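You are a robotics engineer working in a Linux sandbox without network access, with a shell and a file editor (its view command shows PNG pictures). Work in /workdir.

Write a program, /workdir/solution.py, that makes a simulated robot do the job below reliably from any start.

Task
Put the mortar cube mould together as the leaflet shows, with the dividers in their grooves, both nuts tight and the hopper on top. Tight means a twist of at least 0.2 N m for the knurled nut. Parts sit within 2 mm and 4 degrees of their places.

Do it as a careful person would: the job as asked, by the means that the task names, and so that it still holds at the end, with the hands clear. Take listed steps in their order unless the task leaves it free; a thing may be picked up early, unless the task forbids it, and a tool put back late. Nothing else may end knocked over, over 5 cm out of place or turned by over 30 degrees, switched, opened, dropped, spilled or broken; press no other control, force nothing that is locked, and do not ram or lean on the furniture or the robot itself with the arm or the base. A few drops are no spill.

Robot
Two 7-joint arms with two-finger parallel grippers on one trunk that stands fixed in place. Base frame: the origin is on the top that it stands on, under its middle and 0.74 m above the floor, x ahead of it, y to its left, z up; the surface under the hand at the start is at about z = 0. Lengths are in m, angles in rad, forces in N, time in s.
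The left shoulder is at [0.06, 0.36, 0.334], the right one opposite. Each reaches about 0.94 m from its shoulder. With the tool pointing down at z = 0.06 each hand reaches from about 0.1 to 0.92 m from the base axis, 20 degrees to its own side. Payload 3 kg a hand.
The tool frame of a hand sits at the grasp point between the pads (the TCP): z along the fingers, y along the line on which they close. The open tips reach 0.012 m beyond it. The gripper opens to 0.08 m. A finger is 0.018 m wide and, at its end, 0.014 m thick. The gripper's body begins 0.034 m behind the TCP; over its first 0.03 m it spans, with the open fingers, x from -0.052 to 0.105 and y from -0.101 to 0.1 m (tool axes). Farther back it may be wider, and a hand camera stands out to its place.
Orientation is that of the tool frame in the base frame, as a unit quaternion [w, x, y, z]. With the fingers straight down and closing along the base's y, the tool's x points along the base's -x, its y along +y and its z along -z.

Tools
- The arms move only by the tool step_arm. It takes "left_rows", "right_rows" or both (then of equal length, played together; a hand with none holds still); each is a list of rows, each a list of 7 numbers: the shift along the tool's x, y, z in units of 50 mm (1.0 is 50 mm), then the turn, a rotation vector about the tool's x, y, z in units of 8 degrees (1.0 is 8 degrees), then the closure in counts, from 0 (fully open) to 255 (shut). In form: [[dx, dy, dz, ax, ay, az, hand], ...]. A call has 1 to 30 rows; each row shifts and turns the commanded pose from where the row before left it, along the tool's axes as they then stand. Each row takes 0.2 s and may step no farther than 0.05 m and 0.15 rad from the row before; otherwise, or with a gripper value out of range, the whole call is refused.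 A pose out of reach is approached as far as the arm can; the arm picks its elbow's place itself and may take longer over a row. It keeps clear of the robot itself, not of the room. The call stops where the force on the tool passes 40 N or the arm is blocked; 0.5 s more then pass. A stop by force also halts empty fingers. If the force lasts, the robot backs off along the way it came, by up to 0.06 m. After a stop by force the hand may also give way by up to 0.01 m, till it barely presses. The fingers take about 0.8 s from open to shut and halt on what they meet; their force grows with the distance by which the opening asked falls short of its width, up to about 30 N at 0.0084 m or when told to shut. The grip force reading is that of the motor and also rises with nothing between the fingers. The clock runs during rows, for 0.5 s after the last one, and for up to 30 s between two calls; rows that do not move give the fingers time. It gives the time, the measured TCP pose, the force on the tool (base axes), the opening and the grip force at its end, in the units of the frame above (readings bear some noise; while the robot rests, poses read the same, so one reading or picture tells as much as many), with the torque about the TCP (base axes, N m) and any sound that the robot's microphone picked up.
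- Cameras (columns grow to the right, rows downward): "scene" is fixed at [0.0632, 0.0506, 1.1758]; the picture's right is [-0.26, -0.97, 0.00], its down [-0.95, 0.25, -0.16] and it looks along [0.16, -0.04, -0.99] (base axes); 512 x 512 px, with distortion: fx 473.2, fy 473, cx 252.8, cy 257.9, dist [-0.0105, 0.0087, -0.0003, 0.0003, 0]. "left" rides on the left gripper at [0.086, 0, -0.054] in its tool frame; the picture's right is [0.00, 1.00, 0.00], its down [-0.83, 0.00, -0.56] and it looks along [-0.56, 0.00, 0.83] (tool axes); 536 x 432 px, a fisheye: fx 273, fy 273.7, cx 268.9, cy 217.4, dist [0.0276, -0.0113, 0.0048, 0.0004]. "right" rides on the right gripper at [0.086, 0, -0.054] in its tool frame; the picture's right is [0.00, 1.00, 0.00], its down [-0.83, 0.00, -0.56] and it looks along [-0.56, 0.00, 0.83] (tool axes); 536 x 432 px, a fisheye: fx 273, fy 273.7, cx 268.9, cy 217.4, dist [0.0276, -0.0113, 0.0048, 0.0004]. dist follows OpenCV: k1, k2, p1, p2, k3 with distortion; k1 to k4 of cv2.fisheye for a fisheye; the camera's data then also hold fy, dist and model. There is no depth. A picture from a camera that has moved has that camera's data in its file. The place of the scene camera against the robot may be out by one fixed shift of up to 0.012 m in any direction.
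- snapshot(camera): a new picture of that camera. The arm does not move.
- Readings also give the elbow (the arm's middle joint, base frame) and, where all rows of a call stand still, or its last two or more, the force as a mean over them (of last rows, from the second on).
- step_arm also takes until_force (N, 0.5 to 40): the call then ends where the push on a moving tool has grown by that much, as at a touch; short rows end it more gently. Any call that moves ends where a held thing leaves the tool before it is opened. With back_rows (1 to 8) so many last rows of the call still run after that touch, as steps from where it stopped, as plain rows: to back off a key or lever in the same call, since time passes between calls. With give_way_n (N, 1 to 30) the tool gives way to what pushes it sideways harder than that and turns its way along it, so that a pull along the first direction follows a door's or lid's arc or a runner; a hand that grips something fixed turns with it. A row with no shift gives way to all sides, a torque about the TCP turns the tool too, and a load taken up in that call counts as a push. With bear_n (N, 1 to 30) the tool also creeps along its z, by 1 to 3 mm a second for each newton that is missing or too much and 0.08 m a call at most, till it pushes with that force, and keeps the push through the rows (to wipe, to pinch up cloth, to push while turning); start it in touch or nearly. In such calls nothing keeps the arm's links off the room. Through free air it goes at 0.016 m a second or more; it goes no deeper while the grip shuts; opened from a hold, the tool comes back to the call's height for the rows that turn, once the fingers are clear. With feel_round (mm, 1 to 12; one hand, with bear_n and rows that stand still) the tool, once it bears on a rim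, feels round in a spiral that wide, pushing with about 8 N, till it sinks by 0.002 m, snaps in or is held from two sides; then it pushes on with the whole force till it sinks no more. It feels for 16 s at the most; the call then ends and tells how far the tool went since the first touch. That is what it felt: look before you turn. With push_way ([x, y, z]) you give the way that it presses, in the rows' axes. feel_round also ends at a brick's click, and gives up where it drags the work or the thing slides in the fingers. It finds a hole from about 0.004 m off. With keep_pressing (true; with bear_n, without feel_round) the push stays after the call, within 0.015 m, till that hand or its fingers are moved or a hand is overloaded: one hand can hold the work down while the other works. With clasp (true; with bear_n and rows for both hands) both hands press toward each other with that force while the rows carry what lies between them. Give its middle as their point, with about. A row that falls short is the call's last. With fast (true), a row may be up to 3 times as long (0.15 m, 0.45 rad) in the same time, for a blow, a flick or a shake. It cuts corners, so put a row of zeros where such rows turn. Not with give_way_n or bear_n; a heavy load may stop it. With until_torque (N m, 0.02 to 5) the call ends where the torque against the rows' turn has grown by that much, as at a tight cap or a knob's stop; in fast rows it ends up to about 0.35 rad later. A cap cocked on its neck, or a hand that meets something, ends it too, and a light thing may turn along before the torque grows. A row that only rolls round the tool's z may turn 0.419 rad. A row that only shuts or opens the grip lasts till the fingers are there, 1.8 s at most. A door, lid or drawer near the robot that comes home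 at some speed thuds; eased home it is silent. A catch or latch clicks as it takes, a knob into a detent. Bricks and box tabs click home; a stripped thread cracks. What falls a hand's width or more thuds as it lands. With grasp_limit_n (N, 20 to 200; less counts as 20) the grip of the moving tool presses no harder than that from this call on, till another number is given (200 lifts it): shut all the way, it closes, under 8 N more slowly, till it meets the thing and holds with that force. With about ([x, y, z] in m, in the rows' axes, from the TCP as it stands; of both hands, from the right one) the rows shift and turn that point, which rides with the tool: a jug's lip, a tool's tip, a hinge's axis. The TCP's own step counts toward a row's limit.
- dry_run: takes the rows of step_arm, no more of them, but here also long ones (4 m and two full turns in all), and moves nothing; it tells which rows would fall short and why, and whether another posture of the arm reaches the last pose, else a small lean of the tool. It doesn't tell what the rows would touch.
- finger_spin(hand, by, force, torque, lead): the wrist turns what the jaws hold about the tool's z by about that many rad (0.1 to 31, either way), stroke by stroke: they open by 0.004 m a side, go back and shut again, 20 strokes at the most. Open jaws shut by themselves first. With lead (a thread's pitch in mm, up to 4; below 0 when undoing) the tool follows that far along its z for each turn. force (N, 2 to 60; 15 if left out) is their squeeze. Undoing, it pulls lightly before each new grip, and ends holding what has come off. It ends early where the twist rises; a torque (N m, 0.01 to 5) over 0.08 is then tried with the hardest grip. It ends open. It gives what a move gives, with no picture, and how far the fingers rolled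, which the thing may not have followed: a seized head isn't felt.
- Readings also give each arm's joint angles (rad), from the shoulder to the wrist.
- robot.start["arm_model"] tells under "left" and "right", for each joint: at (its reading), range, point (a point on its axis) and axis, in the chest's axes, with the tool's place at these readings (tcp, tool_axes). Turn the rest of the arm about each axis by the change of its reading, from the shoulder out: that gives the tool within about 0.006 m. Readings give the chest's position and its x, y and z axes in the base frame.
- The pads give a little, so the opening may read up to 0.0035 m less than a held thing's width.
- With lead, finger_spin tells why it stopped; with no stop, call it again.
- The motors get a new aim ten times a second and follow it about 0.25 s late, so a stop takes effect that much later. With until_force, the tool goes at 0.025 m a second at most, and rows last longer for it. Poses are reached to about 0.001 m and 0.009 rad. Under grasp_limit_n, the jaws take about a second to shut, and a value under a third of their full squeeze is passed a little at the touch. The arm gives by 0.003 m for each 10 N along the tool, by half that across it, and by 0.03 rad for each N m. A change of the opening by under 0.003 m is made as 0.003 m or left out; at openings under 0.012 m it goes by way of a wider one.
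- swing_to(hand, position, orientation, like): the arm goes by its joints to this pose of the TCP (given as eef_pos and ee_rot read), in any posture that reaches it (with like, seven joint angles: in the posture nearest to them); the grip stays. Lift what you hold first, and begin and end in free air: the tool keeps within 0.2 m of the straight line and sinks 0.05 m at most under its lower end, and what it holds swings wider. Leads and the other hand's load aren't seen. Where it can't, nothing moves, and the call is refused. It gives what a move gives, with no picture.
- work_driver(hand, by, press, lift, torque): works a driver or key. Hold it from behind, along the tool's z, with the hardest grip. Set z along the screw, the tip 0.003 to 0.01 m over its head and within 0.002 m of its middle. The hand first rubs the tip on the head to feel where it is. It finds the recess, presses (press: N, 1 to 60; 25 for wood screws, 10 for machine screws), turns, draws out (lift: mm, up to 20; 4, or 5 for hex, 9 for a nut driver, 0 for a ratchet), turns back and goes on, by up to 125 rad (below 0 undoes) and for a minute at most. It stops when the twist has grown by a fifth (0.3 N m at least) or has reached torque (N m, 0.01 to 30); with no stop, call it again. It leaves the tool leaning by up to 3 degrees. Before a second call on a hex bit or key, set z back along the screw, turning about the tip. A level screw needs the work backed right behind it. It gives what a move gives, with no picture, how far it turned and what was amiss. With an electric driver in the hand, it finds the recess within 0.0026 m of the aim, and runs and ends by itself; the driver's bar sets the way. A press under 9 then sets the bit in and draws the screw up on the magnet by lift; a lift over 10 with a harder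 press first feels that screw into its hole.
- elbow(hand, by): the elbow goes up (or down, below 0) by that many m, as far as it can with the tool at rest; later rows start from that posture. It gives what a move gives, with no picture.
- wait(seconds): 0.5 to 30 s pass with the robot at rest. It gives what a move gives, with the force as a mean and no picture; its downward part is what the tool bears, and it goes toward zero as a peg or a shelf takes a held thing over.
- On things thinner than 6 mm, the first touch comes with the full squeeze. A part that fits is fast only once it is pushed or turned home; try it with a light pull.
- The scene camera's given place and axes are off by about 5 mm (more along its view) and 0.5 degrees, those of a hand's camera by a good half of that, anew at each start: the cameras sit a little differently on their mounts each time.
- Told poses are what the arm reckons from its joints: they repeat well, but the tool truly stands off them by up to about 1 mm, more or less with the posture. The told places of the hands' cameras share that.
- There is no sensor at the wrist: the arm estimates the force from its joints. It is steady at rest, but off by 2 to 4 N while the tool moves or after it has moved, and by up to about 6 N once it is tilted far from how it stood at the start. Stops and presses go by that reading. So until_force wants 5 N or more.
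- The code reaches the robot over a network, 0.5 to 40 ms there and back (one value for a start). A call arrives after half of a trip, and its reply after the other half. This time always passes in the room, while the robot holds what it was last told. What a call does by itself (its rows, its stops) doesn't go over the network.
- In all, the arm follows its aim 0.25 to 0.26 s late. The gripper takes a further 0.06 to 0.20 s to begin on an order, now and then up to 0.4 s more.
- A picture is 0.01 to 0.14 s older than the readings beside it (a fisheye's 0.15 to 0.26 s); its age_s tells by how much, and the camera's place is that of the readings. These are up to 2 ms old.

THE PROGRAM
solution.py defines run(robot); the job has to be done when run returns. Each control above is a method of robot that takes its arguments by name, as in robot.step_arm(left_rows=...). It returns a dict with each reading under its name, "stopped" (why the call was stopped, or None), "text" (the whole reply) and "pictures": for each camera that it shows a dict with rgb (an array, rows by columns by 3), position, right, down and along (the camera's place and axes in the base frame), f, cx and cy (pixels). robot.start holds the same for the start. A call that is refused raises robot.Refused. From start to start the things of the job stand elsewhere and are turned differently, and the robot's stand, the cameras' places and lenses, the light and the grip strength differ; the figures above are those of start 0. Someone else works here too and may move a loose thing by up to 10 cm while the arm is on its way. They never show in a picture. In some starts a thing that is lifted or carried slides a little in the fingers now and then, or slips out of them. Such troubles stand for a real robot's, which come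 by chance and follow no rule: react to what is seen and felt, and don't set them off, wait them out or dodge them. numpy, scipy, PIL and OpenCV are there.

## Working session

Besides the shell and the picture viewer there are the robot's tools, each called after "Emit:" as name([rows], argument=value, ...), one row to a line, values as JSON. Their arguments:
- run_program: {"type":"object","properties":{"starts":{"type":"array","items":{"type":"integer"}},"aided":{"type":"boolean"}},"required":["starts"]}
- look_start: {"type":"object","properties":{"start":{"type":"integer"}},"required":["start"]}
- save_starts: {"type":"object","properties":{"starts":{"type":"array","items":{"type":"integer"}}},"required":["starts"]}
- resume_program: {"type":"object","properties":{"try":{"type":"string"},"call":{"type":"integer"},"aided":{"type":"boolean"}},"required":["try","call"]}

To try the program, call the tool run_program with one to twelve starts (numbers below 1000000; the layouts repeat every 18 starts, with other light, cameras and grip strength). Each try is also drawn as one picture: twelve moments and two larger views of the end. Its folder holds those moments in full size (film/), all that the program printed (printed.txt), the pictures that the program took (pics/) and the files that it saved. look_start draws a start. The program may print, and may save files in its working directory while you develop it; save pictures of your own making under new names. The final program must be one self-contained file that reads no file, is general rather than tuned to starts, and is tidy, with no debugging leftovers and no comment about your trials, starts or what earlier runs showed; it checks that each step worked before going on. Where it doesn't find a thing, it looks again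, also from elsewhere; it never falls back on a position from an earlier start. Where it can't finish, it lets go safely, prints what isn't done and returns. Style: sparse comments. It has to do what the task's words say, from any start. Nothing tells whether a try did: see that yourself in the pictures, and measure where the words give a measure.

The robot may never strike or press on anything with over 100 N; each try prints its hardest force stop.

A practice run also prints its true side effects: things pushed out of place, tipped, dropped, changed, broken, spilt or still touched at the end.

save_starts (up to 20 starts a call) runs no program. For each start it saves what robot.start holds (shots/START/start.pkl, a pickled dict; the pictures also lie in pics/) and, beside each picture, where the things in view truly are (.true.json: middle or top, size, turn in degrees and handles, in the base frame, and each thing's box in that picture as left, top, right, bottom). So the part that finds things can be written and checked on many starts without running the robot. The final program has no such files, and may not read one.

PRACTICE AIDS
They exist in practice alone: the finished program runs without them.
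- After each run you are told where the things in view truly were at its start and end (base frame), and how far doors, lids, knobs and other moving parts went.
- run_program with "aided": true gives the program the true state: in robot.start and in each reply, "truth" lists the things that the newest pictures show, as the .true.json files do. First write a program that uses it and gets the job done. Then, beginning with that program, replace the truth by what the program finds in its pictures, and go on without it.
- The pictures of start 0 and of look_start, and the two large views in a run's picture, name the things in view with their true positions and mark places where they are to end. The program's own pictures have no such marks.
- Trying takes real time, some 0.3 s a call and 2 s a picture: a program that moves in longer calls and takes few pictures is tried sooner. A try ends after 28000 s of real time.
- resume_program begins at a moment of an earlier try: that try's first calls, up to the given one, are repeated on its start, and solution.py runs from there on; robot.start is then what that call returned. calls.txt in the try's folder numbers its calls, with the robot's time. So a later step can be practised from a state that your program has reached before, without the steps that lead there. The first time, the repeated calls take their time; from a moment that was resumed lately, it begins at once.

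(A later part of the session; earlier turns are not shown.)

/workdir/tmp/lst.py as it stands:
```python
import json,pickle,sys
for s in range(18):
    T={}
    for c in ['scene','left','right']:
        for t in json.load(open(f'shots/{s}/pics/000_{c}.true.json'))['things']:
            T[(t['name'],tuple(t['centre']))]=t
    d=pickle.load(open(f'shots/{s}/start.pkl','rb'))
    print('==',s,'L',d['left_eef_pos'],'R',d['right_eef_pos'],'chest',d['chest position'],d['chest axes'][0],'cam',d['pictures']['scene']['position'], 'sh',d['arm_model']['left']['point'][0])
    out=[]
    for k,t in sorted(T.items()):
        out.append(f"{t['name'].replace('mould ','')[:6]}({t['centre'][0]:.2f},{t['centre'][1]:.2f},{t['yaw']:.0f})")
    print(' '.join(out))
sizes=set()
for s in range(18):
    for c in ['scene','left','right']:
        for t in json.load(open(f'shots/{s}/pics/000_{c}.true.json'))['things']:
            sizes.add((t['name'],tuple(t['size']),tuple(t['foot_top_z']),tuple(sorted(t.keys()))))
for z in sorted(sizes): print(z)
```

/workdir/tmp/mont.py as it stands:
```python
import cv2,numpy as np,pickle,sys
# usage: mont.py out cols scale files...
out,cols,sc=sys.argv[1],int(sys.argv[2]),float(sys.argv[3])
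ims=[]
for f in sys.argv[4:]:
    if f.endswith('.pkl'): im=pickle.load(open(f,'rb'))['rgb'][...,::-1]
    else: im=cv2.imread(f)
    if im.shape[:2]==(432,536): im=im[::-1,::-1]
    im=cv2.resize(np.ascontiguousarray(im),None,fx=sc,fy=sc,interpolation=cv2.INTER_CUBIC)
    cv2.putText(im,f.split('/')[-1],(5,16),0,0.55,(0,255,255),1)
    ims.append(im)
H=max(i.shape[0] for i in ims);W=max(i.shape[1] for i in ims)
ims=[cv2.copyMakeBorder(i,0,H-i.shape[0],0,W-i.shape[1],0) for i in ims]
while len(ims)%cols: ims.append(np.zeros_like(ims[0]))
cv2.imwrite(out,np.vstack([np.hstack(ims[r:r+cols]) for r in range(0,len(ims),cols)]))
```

```bash
cd /workdir; cut -c1-900 $(ls -d runs/* | tail -1)/printed.txt
```

```text
left go [0.35 0.55 0.3 ] err mm [0.2 0.  0.6] deg [0. 0. 0.] t 3.1 F [-0.8, -0.8, 1.0] J [-0.257, -0.63, -0.316, 2.726, -0.215, 1.031, -0.403]
right go [0.36 0.   0.15] err mm [-0.2  0.4 -0.3] deg [-0.23  0.    0.  ] t 4.8 F [0.9, -1.3, 0.4] J [0.522, 0.096, 0.349, 2.503, -0.066, 0.553, 0.927]
zero [ 0.3 -0.5  0. ] [0.23 0.   0.  ] 5.6 [0.9, -0.4, 0.3]
zero [ 0.3 -0.5  0.1] [0.23 0.   0.  ] 6.3 [1.0, -0.5, 0.3]
zero [ 0.3 -0.5  0. ] [0.23 0.   0.  ] 7.0 [1.0, -0.5, 0.4]
wait [ 0.3 -0.5  0. ] [0.23 0.   0.  ] 8.6 [0.9, -0.5, 0.3]
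ax0 0.3 [ 0.3 -0.5  0. ] [0.23 0.   0.  ] 9.3 [1.0, -0.4, 0.4]
ax0 0.3 [ 0.3 -0.5  0. ] [0.23 0.   0.  ] 10.0 [0.9, -0.4, 0.1]
ax0 0.3 [-0.8 -0.4 -0.2] [0.23 0.   0.  ] 10.8 [1.2, 0.6, 0.3]
ax0 0.3 [-0.8 -0.4 -0.2] [0.23 0.   0.  ] 11.5 [1.1, 0.6, 0.3]
ax0 0.3 [-0.8 -0.4 -0.2] [0.23 0.   0.  ] 12.2 [1.2, 0.5, 0.2]
ax0 -0.3 [-0.8 -0.4 -0.2] [0.23 0.   0.  ] 13.0 [1.2, 0.5, 0.3]
ax0 -0.3 [-0.8 -0.4 -0.2] [0.23 0.   0.  ] 13.7 [1.2, 0.6, 0.4]
ax0 -0.3 [-0.8 -0.4 -0.2] [0.23 0.   0.  ] 14.4 [1.1, 0.6, 0.4]
ax0 -0.3 [ 0.3 -0.5 -0.1] [0.23 0.   0.  ] 15.2 [-0.4, -0.1, -0.7]
ax0 -0.3 [ 0.3 -0.5 -0.1] [0.23 0.   0.  ] 15.9 [-0.4, -0.2, -0.6]
ax1 0.3 [ 0.4  0.5 -0.1] [0.23 0.   0.  ] 16.6 [-0.8, -0.4, -0.1]
ax1 0.3 [ 0.4  0.4 -0.1] [0.23 0.   0.  ] 17.4 [-0.8, -0.3, 0.0]
ax1 0.3 [ 0.4  0.4 -0.1] [0.23 0.   0.  ] 18.1 [-0.8, -0.4, -0.1]
ax1 0.3 [ 0.7  1.4 -0.1] [0.23 0.   0.  ] 18.8 [0.7, -0.5, -0.2]
ax1 0.3 [ 0.7  1.3 -0.2] [0.23 0.   0.  ] 19.6 [0.7, -0.5, -0.2]
ax1 -0.3 [ 0.7  1.3 -0.1] [0.23 0.   0.  ] 20.3 [0.7, -0.5, -0.2]
ax1 -0.3 [ 0.7  1.3 -0.1] [0.23 0.   0.  ] 21.0 [0.7, -0.5, -0.2]
ax1 -0.3 [ 0.6  0.4 -0.1] [0.23 0.   0.  ] 21.8 [1.3, -0.8, -0.6]
ax1 -0.3 [ 0.6  0.5 -0.1] [0.23 0.   0.  ] 22.5 [1.2, -0.8, -0.5]
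ax1 -0.3 [ 0.6  0.5 -0.1] [0.23 0.   0.  ] 23.2 [1.2, -0.8, -0.6]
ax2 0.3 [ 0.6  0.5 -0.1] [0.23 0.   0.  ] 24.0 [1.2, -0.8, -0.5]
ax2 0.3 [ 0.6  0.5 -0.1] [0.23 0.   0.  ] 24.7 [1.3, -1.0, -0.6]
ax2 0.3 [ 0.6  0.5 -0.1] [0.23 0.   0.  ] 25.4 [1.2, -0.9, -0.5]
ax2 0.3 [ 0.4  0.2 -1.1] [0.23 0.   0.  ] 26.2 [0.5, -0.7, 0.9]
ax2 0.3 [ 0.4  0.2 -1. ] [0.23 0.   0.  ] 26.9 [0.5, -0.7, 0.9]
ax2 -0.3 [ 0.4  0.2 -1. ] [0.23 0.   0.  ] 27.6 [0.5, -0.7, 0.8]
ax2 -0.3 [ 0.4  0.2 -1. ] [0.23 0.   0.  ] 28.4 [0.5, -0.6, 0.9]
ax2 -0.3 [ 0.5  0.4 -0.4] [0.23 0.   0.  ] 29.1 [0.7, -0.3, 0.4]
ax2 -0.3 [ 0.5  0.4 -0.4] [0.23 0.   0.  ] 29.9 [0.6, -0.3, 0.4]
ax2 -0.3 [ 0.5  0.4 -0.4] [0.23 0.   0.  ] 30.6 [0.6, -0.3, 0.4]
roll 0.15 [ 0.5  0.4 -0.4] [0.23 0.   0.  ] 31.3 [0.6, -0.2, 0.4]
roll 0.15 [ 0.5  0.4 -0.4] [0.23 0.   0.  ] 32.0 [0.7, -0.2, 0.4]
roll 0.15 [0.5 0.3 0. ] [ 0.23 -0.   -0.46] 32.8 [1.6, 0.6, 0.3]
roll 0.15 [0.5 0.3 0. ] [ 0.23 -0.   -0.46] 33.5 [1.4, 0.7, 0.4]
roll 0.15 [0.5 0.3 0. ] [ 0.23 -0.   -0.46] 34.2 [1.5, 0.6, 0.4]
roll -0.15 [0.5 0.3 0. ] [ 0.23 -0.   -0.46] 35.0 [1.6, 0.6, 0.3]
roll -0.15 [0.5 0.3 0. ] [ 0.23 -0.   -0.46] 35.7 [1.5, 0.6, 0.4]
roll -0.15 [0.5 0.3 0. ] [ 0.23 -0.   -0.46] 36.5 [1.5, 0.7, 0.4]
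roll -0.15 [0.5 0.2 0. ] [0.23 0.   0.  ] 37.2 [1.3, 0.9, 0.8]
roll -0.15 [0.5 0.2 0. ] [0.23 0.   0.  ] 37.9 [1.3, 0.9, 0.8]
pitch 0.2 [0.5 0.3 0. ] [0.23 0.   0.  ] 38.7 [1.3, 1.0, 0.8]
pitch 0.2 [0.6 0.3 0. ] [ 0.34  0.46 -0.  ] 39.4 [2.1, 1.0, 0.1]
pitch 0.2 [ 0.6  0.2 -0.1] [ 0.34  0.46 -0.  ] 40.1 [2.1, 1.0, 0.1]
pitch 0.2 [ 0.6  0.2 -0.1] [ 0.34  0.46 -0.  ] 40.9 [2.0, 1.0, 0.2]
pitch -0.2 [ 0.6  0.2 -0.1] [ 0.34  0.46 -0.  ] 41.6 [2.0, 1.0, 0.1]
pitch -0.2 [ 0.6  0.2 -0.1] [ 0.34  0.46 -0.  ] 42.3 [2.1, 1.0, 0.1]
pitch -0.2 [ 0.6  0.2 -0.1] [ 0.34  0.46 -0.  ] 43.1 [2.0, 1.0, 0.1]
pitch -0.2 [ 0.5  0.2 -0.1] [0.23 0.   0.  ] 43.8 [2.2, -0.6, 0.5]
z 10 [ 0.7  0.3 -9.8] [0.23 0.   0.  ] 46.3 [1.9, 1.1, 0.6]
z 10 [  0.6   0.2 -19.9] [0.23 0.   0.  ] 48.9 [2.0, -0.5, 0.9]
z 10 [  0.9  -0.1 -29.6] [0.23 0.   0.  ] 51.4 [1.4, -0.8, 3.5]
z 10 [  0.5  -0.1 -39.7] [0.23 0.   0.  ] 53.9 [0.6, -0.4, 2.8]
z -10 [  0.8  -0.1 -29.6] [0.23 0.   0.  ] 56.5 [1.4, -1.1, -0.2]
z -10 [  0.4  -0.3 -20.1] [0.23 0.   0.  ] 59.0 [2.0, 0.2, -0.8]
z -10 [ 0.4 -0.3 -9.7] [0.23 0.   0.  ] 61.5 [2.1, -1.0, -0.2]
z -10 [0.2 0.3 0.6] [0.23 0.   0.  ] 64.1 [1.2, -0.8, -0.6]
real 63.07424068450928
right hand 100 0.0491 0.1
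65.2
right hand 150 0.033 0.1
66.3
right hand 200 0.0169 0.0
67.5
right hand 220 0.011 0.1
68.4
right hand 240 0.004 0.1
69.3
right hand 255 0.0 23.3
70.6
right hand 200 0.0169 0.0
71.5
right hand 0 0.0801 0.0
72.8
swing 77.5 [0.2395, -0.3004, 0.1499] [-0.001, 0.0, 1.0, 0.001] [1.489, -0.375, -0.937, 2.89, 2.555, -0.559, -2.042] None .3]
right_torque: [0.23, 0.18, -0.16]
right_gripper_width: 0.0801
right_gripper_force: 0.1
right_joint angles: [1.489, -0.375, -0.937, 2.89, 2.555, -0.559, -2.042]
right_elbow: [0.121, -0.436, 0.646]
chest position: [0.0001, 0.0, 0.334]
chest axes: [[1.0, 0.0, 0.0], [0.0, 1.0, 0.0], [0.0, 0.0, 1.0]]
right hand would fall short: row 2, 3, 4, 5 (row 2: the arm would meet the robot's body; short by 0.015 m and 0.0 rad; no clear posture reaches the last pose from here; it does with the tool turned by [-0.192, 0.192, 0.0] rad about the base axes)
swing 82.4 [0.2393, -0.3001, 0.1501] [-0.001, 1.0, -0.001, 0.0] [1.389, -0.325, -0.867, 2.876, 2.648, -0.534, 0.984] None 
right hand would fall short: row 2, 3, 4, 5 (row 2: the arm would meet the robot's body; short by 0.015 m and 0.0 rad; another posture of the arm reaches the last pose)
swing 83.8 [0.2404, -0.3, 0.15] [-0.001, 1.0, 0.0, 0.0] [1.073, -0.229, -0.635, 2.847, 2.859, -0.496, 0.702] None 
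right hand would fall short: row 2, 3, 4, 5 (row 2: the arm would meet the robot's body; short by 0.01 m and 0.0 rad; another posture of the arm reaches the last pose)
swing 88.4 [0.3596, 0.0, 0.15] [0.0, 0.0, 1.0, -0.001] [0.908, 0.087, -0.03, 2.505, 0.002, 0.55, 0.876] None , 2.4]
right_torque: [0.22, 0.18, -0.06]
right_gripper_width: 0.0801
right_gripper_force: 0.1
right_joint angles: [0.908, 0.087, -0.03, 2.505, 0.002, 0.55, 0.876]
right_elbow: [0.13, -0.2753, 0.6419]
chest position: [0.0001, 0.0, 0.334]
chest axes: [[1.0, 0.0, 0.0], [0.0, 1.0, 0.0], [0.0, 0.0, 1.0]]
every row is in reach
real 18.820885181427002
right hand would fall short: row 3, 4 (row 3: the arm would meet the other arm; short by 0.123 m and 0.0 rad; no clear posture reaches the last pose from here)
right hand would fall short: row 6, 7, 8, 9, 10, 11, 12, 13, 14 (row 6: the arm would meet the robot's body; short by 0.043 m and 0.0 rad; another posture of the arm reaches the last pose)
```

```bash
cd /workdir
cat > exp/lib0.py <<'E'
import numpy as np, cv2, pickle, time
from scipy.spatial.transform import Rotation as Rot
np.set_printoptions(suppress=True,linewidth=200)
def quat_R(q): return Rot.from_quat([q[1],q[2],q[3],q[0]]).as_matrix()
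def R_quat(R):
    q=Rot.from_matrix(R).as_quat(); return [float(q[3]),float(q[0]),float(q[1]),float(q[2])]
def Rz(a): return Rot.from_rotvec([0,0,a]).as_matrix()
DOWN=np.diag([-1.,1.,-1.])
rad=np.radians
def down(yaw=0., pitch=0.):
    return Rz(yaw)@DOWN@Rot.from_rotvec([0,pitch,0]).as_matrix()

class Bot:
    def __init__(s, robot):
        s.r=robot; s.last=robot.start; s.grip={'left':0,'right':0}; s.cmd={h:s.pose(h) for h in s.grip}; s.quiet=False
    def pose(s,h):
        return np.array(s.last[h+'_eef_pos']), quat_R(s.last[h+'_ee_rot'])
    def rows(s,h,p1,R1,step=0.045,astep=0.14):
        p0,R0=s.cmd[h]
        rv=Rot.from_matrix(R0.T@R1).as_rotvec()
        n=max(1,int(np.ceil(max(np.linalg.norm(p1-p0)/step,np.linalg.norm(rv)/astep))))
        out=[];R=R0
        for i in range(n):
            d=R.T@(p1-p0)/n
            out.append([*(d/0.05),*(rv/n/np.radians(8)),s.grip[h]])
            R=R@Rot.from_rotvec(rv/n).as_matrix()
        return [[float(v) for v in r] for r in out]
    def play(s,h,rows,**kw):
        for i in range(0,len(rows),30):
            s.last=s.r.step_arm(**{h+'_rows':rows[i:i+30]},**kw)
            if s.last['stopped']: print('STOP',s.last['stopped']); break
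        return s.last
    def go(s,h,p,R=None,step=0.045,astep=0.14,**kw):
        p=np.array(p,float)
        if R is None: R=s.cmd[h][1]
        s.play(h,s.rows(h,p,R,step,astep),**kw)
        q,Q=s.pose(h)
        s.cmd[h]=(p,R)
        if s.last['stopped'] or np.linalg.norm(q-p)>0.003: s.cmd[h]=(q,Q)
        if not s.quiet: print(h,'go',p.round(4),'err',((q-p)*1e3).round(1),np.degrees(Rot.from_matrix(Q@R.T).as_rotvec()).round(2),'t',s.last['t'],'F',s.last[h+'_wrist_force'],'J',np.round(s.last[h+'_joint angles'],2))
        return s.last
    def rel(s,h,d,**kw): return s.go(h,s.cmd[h][0]+np.array(d),**kw)
    def hand(s,h,c,**kw):
        s.grip[h]=c
        s.play(h,[[0,0,0,0,0,0,c]],**kw)
        print(h,'hand',c,s.last[h+'_gripper_width'],s.last[h+'_gripper_force'])
    def swing(s,h,p,R,like=None):
        s.last=s.r.swing_to(hand=h,position=[float(v) for v in p],orientation=R_quat(R),**({'like':like} if like else {}))
        s.cmd[h]=s.pose(h)
    def snap(s,c,name):
        r=s.r.snapshot(camera=c)
        pic=dict(r['pictures'][c]); pic['truth']=r.get('truth'); pic['cam']=c
        pic['read']={k:v for k,v in s.last.items() if k not in('pictures','truth','text')}
        pickle.dump(pic,open(name+'.pkl','wb'))
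        return r
    def look(s,h,target,dist,yaw=0.,pitch=0.):
        R=down(yaw,pitch)
        cam=np.array(target)-dist*(R@np.array([-.56,0,.83]))
        return s.go(h,cam-R@np.array([.086,0,-.054]),R)
E
cat > exp/e3.py <<'E'
def run(robot):
    b=Bot(robot); R,L='right','left'
    b.go(L,[.35,.55,.30],down())
    # calibration-like views of base and walls
    k=0
    for p,yaw,pitch in [((.36,0,.17),0,0),((.36,0,.17),.8,0),((.36,0,.17),1.57,0),((.36,0,.17),2.3,0),((.38,0,.20),1.45,.5),((.36,0,.13),1.45,.3),((.36,0,.17),-.8,0),((.30,.0,.17),0,.55),((.28,.05,.12),0,.55),((.36,0,.12),-.12,.55)]:
        b.go(R,p,down(yaw,pitch)); b.snap(R,f'c{k}'); k+=1
    b.go(R,[.36,0,.17],down(1.45))
    b.go(R,[.37,.10,.115],down(1.45,-.3)); b.snap(R,'stud0')
    b.go(R,[.37,.125,.115],down(1.45,-.1)); b.snap(R,'stud1')
    b.go(R,[.37,.125,.115],down(1.45,.3)); b.snap(R,'stud2')
    b.go(R,[.36,0,.17],down(-.12))
    b.go(R,[.27,.0,.075],down(-.12,0)); b.snap(R,'wall0')
    b.go(R,[.30,.0,.075],down(-.12,.5)); b.snap(R,'wall1')
    # divider to the plate
    b.go(R,[.303,-.15,.13],down(rad(-7)))
    b.hand(R,185)
    b.go(R,[.303,-.192,.08]); b.snap(R,'d0'); b.go(R,[.303,-.192,.040],step=.01); b.hand(R,255); b.snap(R,'d1')
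    b.go(R,[.303,-.192,.12],step=.02); b.snap(R,'d2')
    b.go(R,[.36,0,.12]); b.snap(R,'d3')
    b.go(R,[.36,0,.06],step=.02); b.go(R,[.36,0,.035],step=.001,until_force=6); b.hand(R,150); b.go(R,[.36,0,.14]); b.hand(R,0)
    b.go(R,[.375,0,.08],down(rad(-7),-.3)); b.snap(R,'d4')
    b.go(R,[.36,0.02,.16],down(rad(83),0)); b.go(R,[.36,0.02,.12],down(rad(83),0)); b.snap(R,'d5')
    b.go(R,[.36,0.02,.16],down(rad(50),0)); b.go(R,[.37,0.015,.08],down(rad(40),-.3)); b.snap(R,'d6')
    b.go(R,[.40,-.05,.15],down(rad(-15),0))
    b.go(R,[.46,-.07,.08],down(rad(-15),-.3)); b.snap(R,'cl0')
    b.go(R,[.44,-.07,.15],down(rad(-15),0))
    # left camera looks up
    b.go(L,[.42,.25,.30],down(rad(-90),rad(-30))); b.go(L,[.42,.16,.22],down(rad(-90),rad(-85)))
    # clamp
    b.go(R,[.471,-.074,.12],down(rad(75))); b.hand(R,100); b.go(R,[.471,-.074,.014],step=.02); b.hand(R,255); b.snap(R,'cl1')
    b.go(R,[.471,-.074,.15],step=.02); b.go(R,[.42,-.02,.19],down(rad(90))); b.snap(L,'cl2')
    b.go(R,[.42,-.04,.15],down(rad(30))); b.snap(L,'cl3'); b.go(R,[.42,-.04,.135],down(rad(5))); b.snap(L,'cl4')
    b.go(R,[.471,-.074,.12],down(rad(75))); b.go(R,[.471,-.074,.015],step=.02); b.hand(R,100); b.go(R,[.471,-.074,.13])
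    # middle wall
    b.hand(R,150); b.go(R,[.254,.052,.13],down(rad(82))); b.go(R,[.254,.052,.032],step=.02); b.hand(R,255); b.snap(R,'w0')
    b.go(R,[.254,.052,.13],step=.02); b.snap(R,'w1'); b.go(R,[.36,-.02,.14]); b.snap(R,'w2'); b.go(R,[.42,-.03,.23],down(rad(90))); b.snap(L,'w3')
    b.go(R,[.42,-.06,.2],down(rad(30))); b.snap(L,'w4')
    b.go(R,[.254,.0,.14],down(rad(82))); b.go(R,[.254,.052,.13]); b.go(R,[.254,.052,.033],step=.02); b.hand(R,150); b.go(R,[.254,.052,.13])
    # hopper
    b.hand(R,0); b.go(R,[.44,-.2,.15],down(rad(-28)))
    c=np.array([.457,-.311,0]); n=Rz(rad(-28))@[1,0,0]
    b.go(R,c-.03*n+[0,0,.085],down(rad(-28),-.3)); b.snap(R,'h0')
    b.go(R,c+[0,0,.14],down(rad(-28),.55)); b.snap(R,'h1')
    b.go(R,c+[0,0,.14],down(rad(62),0)); b.snap(R,'h2')
    b.go(R,c-.04*(Rz(rad(62))@[1,0,0])+[0,0,.085],down(rad(62),-.3)); b.snap(R,'h3')
    b.hand(R,150); b.go(R,c-.049*n+[0,0,.1],down(rad(62))); b.rel(R,[0,0,-.07],step=.02); b.hand(R,255); b.snap(R,'h4')
    b.rel(R,[0,0,.15],step=.02); b.snap(R,'h5'); b.go(R,[.37,-.06,.25],down(rad(90))); b.snap(L,'h6')
    b.go(R,[.37,-.04,.175],down(rad(90))); b.snap(L,'h7'); b.go(R,[.42,-.14,.18],down(rad(170))); b.snap(L,'h8')
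    b.go(R,[.42,-.14,.24],down(rad(170))); b.snap(L,'h9')
    print(b.r.wait(seconds=1)['right_wrist_force'])
E
cat exp/lib0.py exp/e3.py > solution.py
```

```text
(no output)
```

Emit:
run_program(starts=[0])

```text
start 0: the program ran to its end; ended at 136 s after 123 calls; force stops 0; side effects: gang hopper is still touched; picture: runs/004_start0/film.png
truly, at the start (base frame, m): mould base middle [0.359, 0.008, 0.038], turned -97.0 degrees; mould middle wall middle [0.254, 0.052, 0.02], turned -98.0 degrees; mould side wall middle [0.205, 0.033, 0.02], turned -106.0 degrees; mould side wall middle [0.127, -0.229, 0.02], turned -12.0 degrees; mould divider middle [0.486, 0.323, 0.026], turned -97.0 degrees; mould divider middle [0.481, 0.285, 0.026], turned -97.0 degrees; mould divider middle [0.476, 0.247, 0.026], turned -97.0 degrees; mould divider middle [0.471, 0.21, 0.026], turned -97.0 degrees; clamp bar middle [0.471, -0.074, 0.009], turned 165.0 degrees; mould divider middle [0.303, -0.192, 0.026], turned -97.0 degrees; mould divider middle [0.299, -0.23, 0.026], turned -97.0 degrees; mould divider middle [0.294, -0.268, 0.026], turned -97.0 degrees; mould divider middle [0.289, -0.305, 0.026], turned -97.0 degrees; clamp bar middle [0.252, 0.358, 0.009], turned 22.0 degrees; filling hopper middle [0.457, -0.311, 0.02], turned -118.0 degrees; knurled nut middle [0.568, 0.338, 0.009], turned -61.0 degrees
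truly, at the end (base frame, m): mould base middle [0.359, 0.008, 0.038], turned -97.0 degrees; mould middle wall middle [0.253, 0.052, 0.02], turned -98.0 degrees; mould side wall middle [0.205, 0.033, 0.02], turned -106.0 degrees; mould side wall middle [0.127, -0.229, 0.02], turned -12.0 degrees; mould divider middle [0.486, 0.323, 0.026], turned -97.0 degrees; mould divider middle [0.481, 0.285, 0.026], turned -97.0 degrees; mould divider middle [0.471, 0.21, 0.026], turned -97.0 degrees; clamp bar middle [0.471, -0.074, 0.009], turned 165.0 degrees; mould divider middle [0.36, 0.001, 0.035], turned -97.0 degrees; mould divider middle [0.299, -0.229, 0.026], turned -97.0 degrees; mould divider middle [0.294, -0.267, 0.026], turned -97.0 degrees; mould divider middle [0.289, -0.305, 0.026], turned -97.0 degrees; clamp bar middle [0.252, 0.358, 0.009], turned 22.0 degrees; filling hopper middle [0.427, -0.092, 0.23], turned -10.0 degrees; knurled nut middle [0.568, 0.338, 0.009], turned -61.0 degrees; knurled nut middle [0.574, 0.428, 0.009], turned 72.0 degrees
 J [-0.73 -0.21  1.44  2.48  0.32  0.71 -0.06]
right go [0.254 0.    0.14 ] err [-0.6 -0.7 -0.8] [ 0.06 -0.25  0.13] t 103.2 F [1.0, -2.4, -2.9] J [-0.29 -0.15  1.42  2.7   0.31  0.48 -0.58]
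right go [0.254 0.052 0.13 ] err [-0.5 -0.3 -0.6] [ 0.06 -0.25 -0.11] t 104.4 F [0.3, 0.2, -1.1] J [-0.87 -0.26  2.06  2.54  0.46  0.52 -0.62]
right go [0.254 0.052 0.033] err [-0.5 -0.8 -1.2] [ 0.15 -0.17 -0.03] t 105.9 F [2.2, -0.3, -1.4] J [-1.21 -0.54  2.49  2.44  0.91  0.4  -0.95]
right hand 150 0.033 0.1
right go [0.254 0.052 0.13 ] err [-1.  -0.7 -0.6] [ 0.15 -0.17 -0.11] t 108.0 F [0.9, -0.6, -1.4] J [-0.86 -0.25  2.05  2.54  0.46  0.52 -0.62]
right hand 0 0.0796 0.0
right go [ 0.44 -0.2   0.15] err [-1.  -1.  -0.6] [ 0.33 -0.08 -0.02] t 112.9 F [1.4, 1.3, 0.3] J [-1.   -0.34  1.49  2.66  0.64  0.6   0.43]
right go [ 0.4305 -0.2969  0.085 ] err [-0.2 -0.4 -1. ] [ 0.26 -0.29  0.32] t 114.2 F [1.1, -0.9, -0.2] J [-1.9  -0.26  2.39  2.86  0.8  -0.1   0.2 ]
right go [ 0.457 -0.311  0.14 ] err [-0.8 -0.6 -1.5] [ 0.35 -0.03  0.24] t 116.2 F [1.9, 0.1, 0.3] J [-2.01 -0.39  2.02  2.35  0.61  1.24  0.04]
right go [ 0.457 -0.311  0.14 ] err [-0.4  0.  -0.9] [-0.14 -0.22  0.1 ] t 119.2 F [0.9, -0.5, 1.1] J [-1.84  0.13  1.91  2.72 -0.28  0.47 -0.76]
right go [ 0.4382 -0.3463  0.085 ] err [-0.1 -0.1 -1.4] [ 0.26  0.05 -0.13] t 120.5 F [1.2, -0.9, 1.2] J [-1.32  0.32  1.16  2.86 -0.06  0.06 -1.22]
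right hand 150 0.033 0.1
right go [ 0.4137 -0.288   0.1   ] err [-1.1 -0.8 -1.2] [-0.29 -0.18 -0.15] t 123.2 F [1.9, -1.0, -0.6] J [-1.02  0.    1.22  2.85 -0.03  0.29 -0.86]
right go [ 0.4137 -0.288   0.03  ] err [ 0.5 -0.  -1.3] [-0.24 -0.28 -0.15] t 124.7 F [0.4, -0.5, 1.5] J [-0.5   0.36  0.48  2.71 -1.02  0.2  -0.12]
right hand 255 0.0031 30.1
right go [ 0.4137 -0.288   0.18  ] err [-0.4 -0.4 -1.6] [ 0.06 -0.1  -0.15] t 128.4 F [2.4, 0.6, -2.3] J [-0.68 -0.46  0.99  2.81  0.62  0.69 -1.32]
right go [ 0.37 -0.06  0.25] err [-1.7 -0.3 -1.1] [-0.08 -0.08  0.  ] t 130.2 F [1.2, -1.9, -1.0] J [-0.38 -0.55  1.14  2.53  0.61  0.96 -1.26]
right go [ 0.37  -0.04   0.175] err [-0.6 -0.5 -1.3] [ 0.08 -0.24 -0.16] t 131.2 F [0.4, -2.3, -0.7] J [-0.68 -0.36  1.53  2.55  0.59  0.7  -1.19]
right go [ 0.42 -0.14  0.18] err [-1.1 -0.9 -0.9] [-0.13 -0.22 -0.44] t 133.9 F [1.6, -0.7, -0.3] J [-0.45 -0.2   1.04  2.64  0.29  0.62 -2.62]
right go [ 0.42 -0.14  0.24] err [-1.8 -0.5 -1.6] [ 0.23 -0.02  0.13] t 134.8 F [2.1, -0.7, -3.2] J [-0.33 -0.38  0.89  2.59  0.4   0.83 -2.72]
[2.0, -0.7, -3.0]
```

```bash
cd /workdir; R=$(ls -d runs/* | tail -1); grep -E "STOP|hand" $R/printed.txt | cut -c1-300; python3 - <<E
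import re
for l in open('$R/printed.txt'):
    m=re.search(r'err \[([^\]]*)\]',l)
    if m and max(abs(float(v)) for v in m.group(1).split())>1.5: print(l.strip())
E
```

```text
right hand 185 0.022 0.1
right hand 255 0.0077 29.9
STOP stopped in row 14 (right hand): the force on the tool changed by as much as was asked; the commanded pose now lies on the row's line, as far along as the tool got
right hand 150 0.0328 0.0
right hand 0 0.0796 0.0
right hand 100 0.0486 0.1
right hand 255 0.0198 30.0
right hand 100 0.0488 0.1
right hand 150 0.0328 0.0
right hand 255 0.0141 30.0
right hand 150 0.033 0.1
right hand 0 0.0796 0.0
right hand 150 0.033 0.1
right hand 255 0.0031 30.1
right go [0.36 0.   0.12] err [-0.1  1.6  0.5] [-0.1   0.24  0.12] t 43.7 F [1.2, -2.0, 0.0] J [ 0.06  0.24  0.78  2.49 -0.35  0.51  1.25]
right go [0.36 0.   0.06] err [-0.7  1.6  0.4] [-0.1   0.24  0.12] t 44.9 F [1.0, -0.6, -0.8] J [ 0.22  0.41  0.57  2.45 -0.59  0.4   1.42]
right go [0.36  0.    0.035] err [ 0.   1.4 14.8] [-0.1   0.24  0.12] t 48.2 F [1.9, -0.5, 1.1] J [ 0.24  0.44  0.54  2.44 -0.62  0.38  1.44]
right go [ 0.471 -0.074  0.15 ] err [-1.6 -1.   0.1] [ 0.07 -0.09  0.05] t 78.7 F [2.5, -0.4, -3.6] J [-0.26  0.25  0.85  2.4  -0.33  0.61 -0.47]
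right go [ 0.4137 -0.288   0.18  ] err [-0.4 -0.4 -1.6] [ 0.06 -0.1  -0.15] t 128.4 F [2.4, 0.6, -2.3] J [-0.68 -0.46  0.99  2.81  0.62  0.69 -1.32]
right go [ 0.37 -0.06  0.25] err [-1.7 -0.3 -1.1] [-0.08 -0.08  0.  ] t 130.2 F [1.2, -1.9, -1.0] J [-0.38 -0.55  1.14  2.53  0.61  0.96 -1.26]
right go [ 0.42 -0.14  0.24] err [-1.8 -0.5 -1.6] [ 0.23 -0.02  0.13] t 134.8 F [2.1, -0.7, -3.2] J [-0.33 -0.38  0.89  2.59  0.4   0.83 -2.72]
```

```bash
cd /workdir; R=runs/004_start0; python3 tmp/mont.py tmp/m.png 3 1.15 $R/{stud0,stud2,wall0,d3,d4,d6,cl0,cl1,cl2}.pkl;  python3 tmp/mont.py tmp/m1.png 3 1.15 $R/{cl4,w2,w3,h0,h3,h5,h6,h7,h9}.pkl
```

```text
(no output)
```

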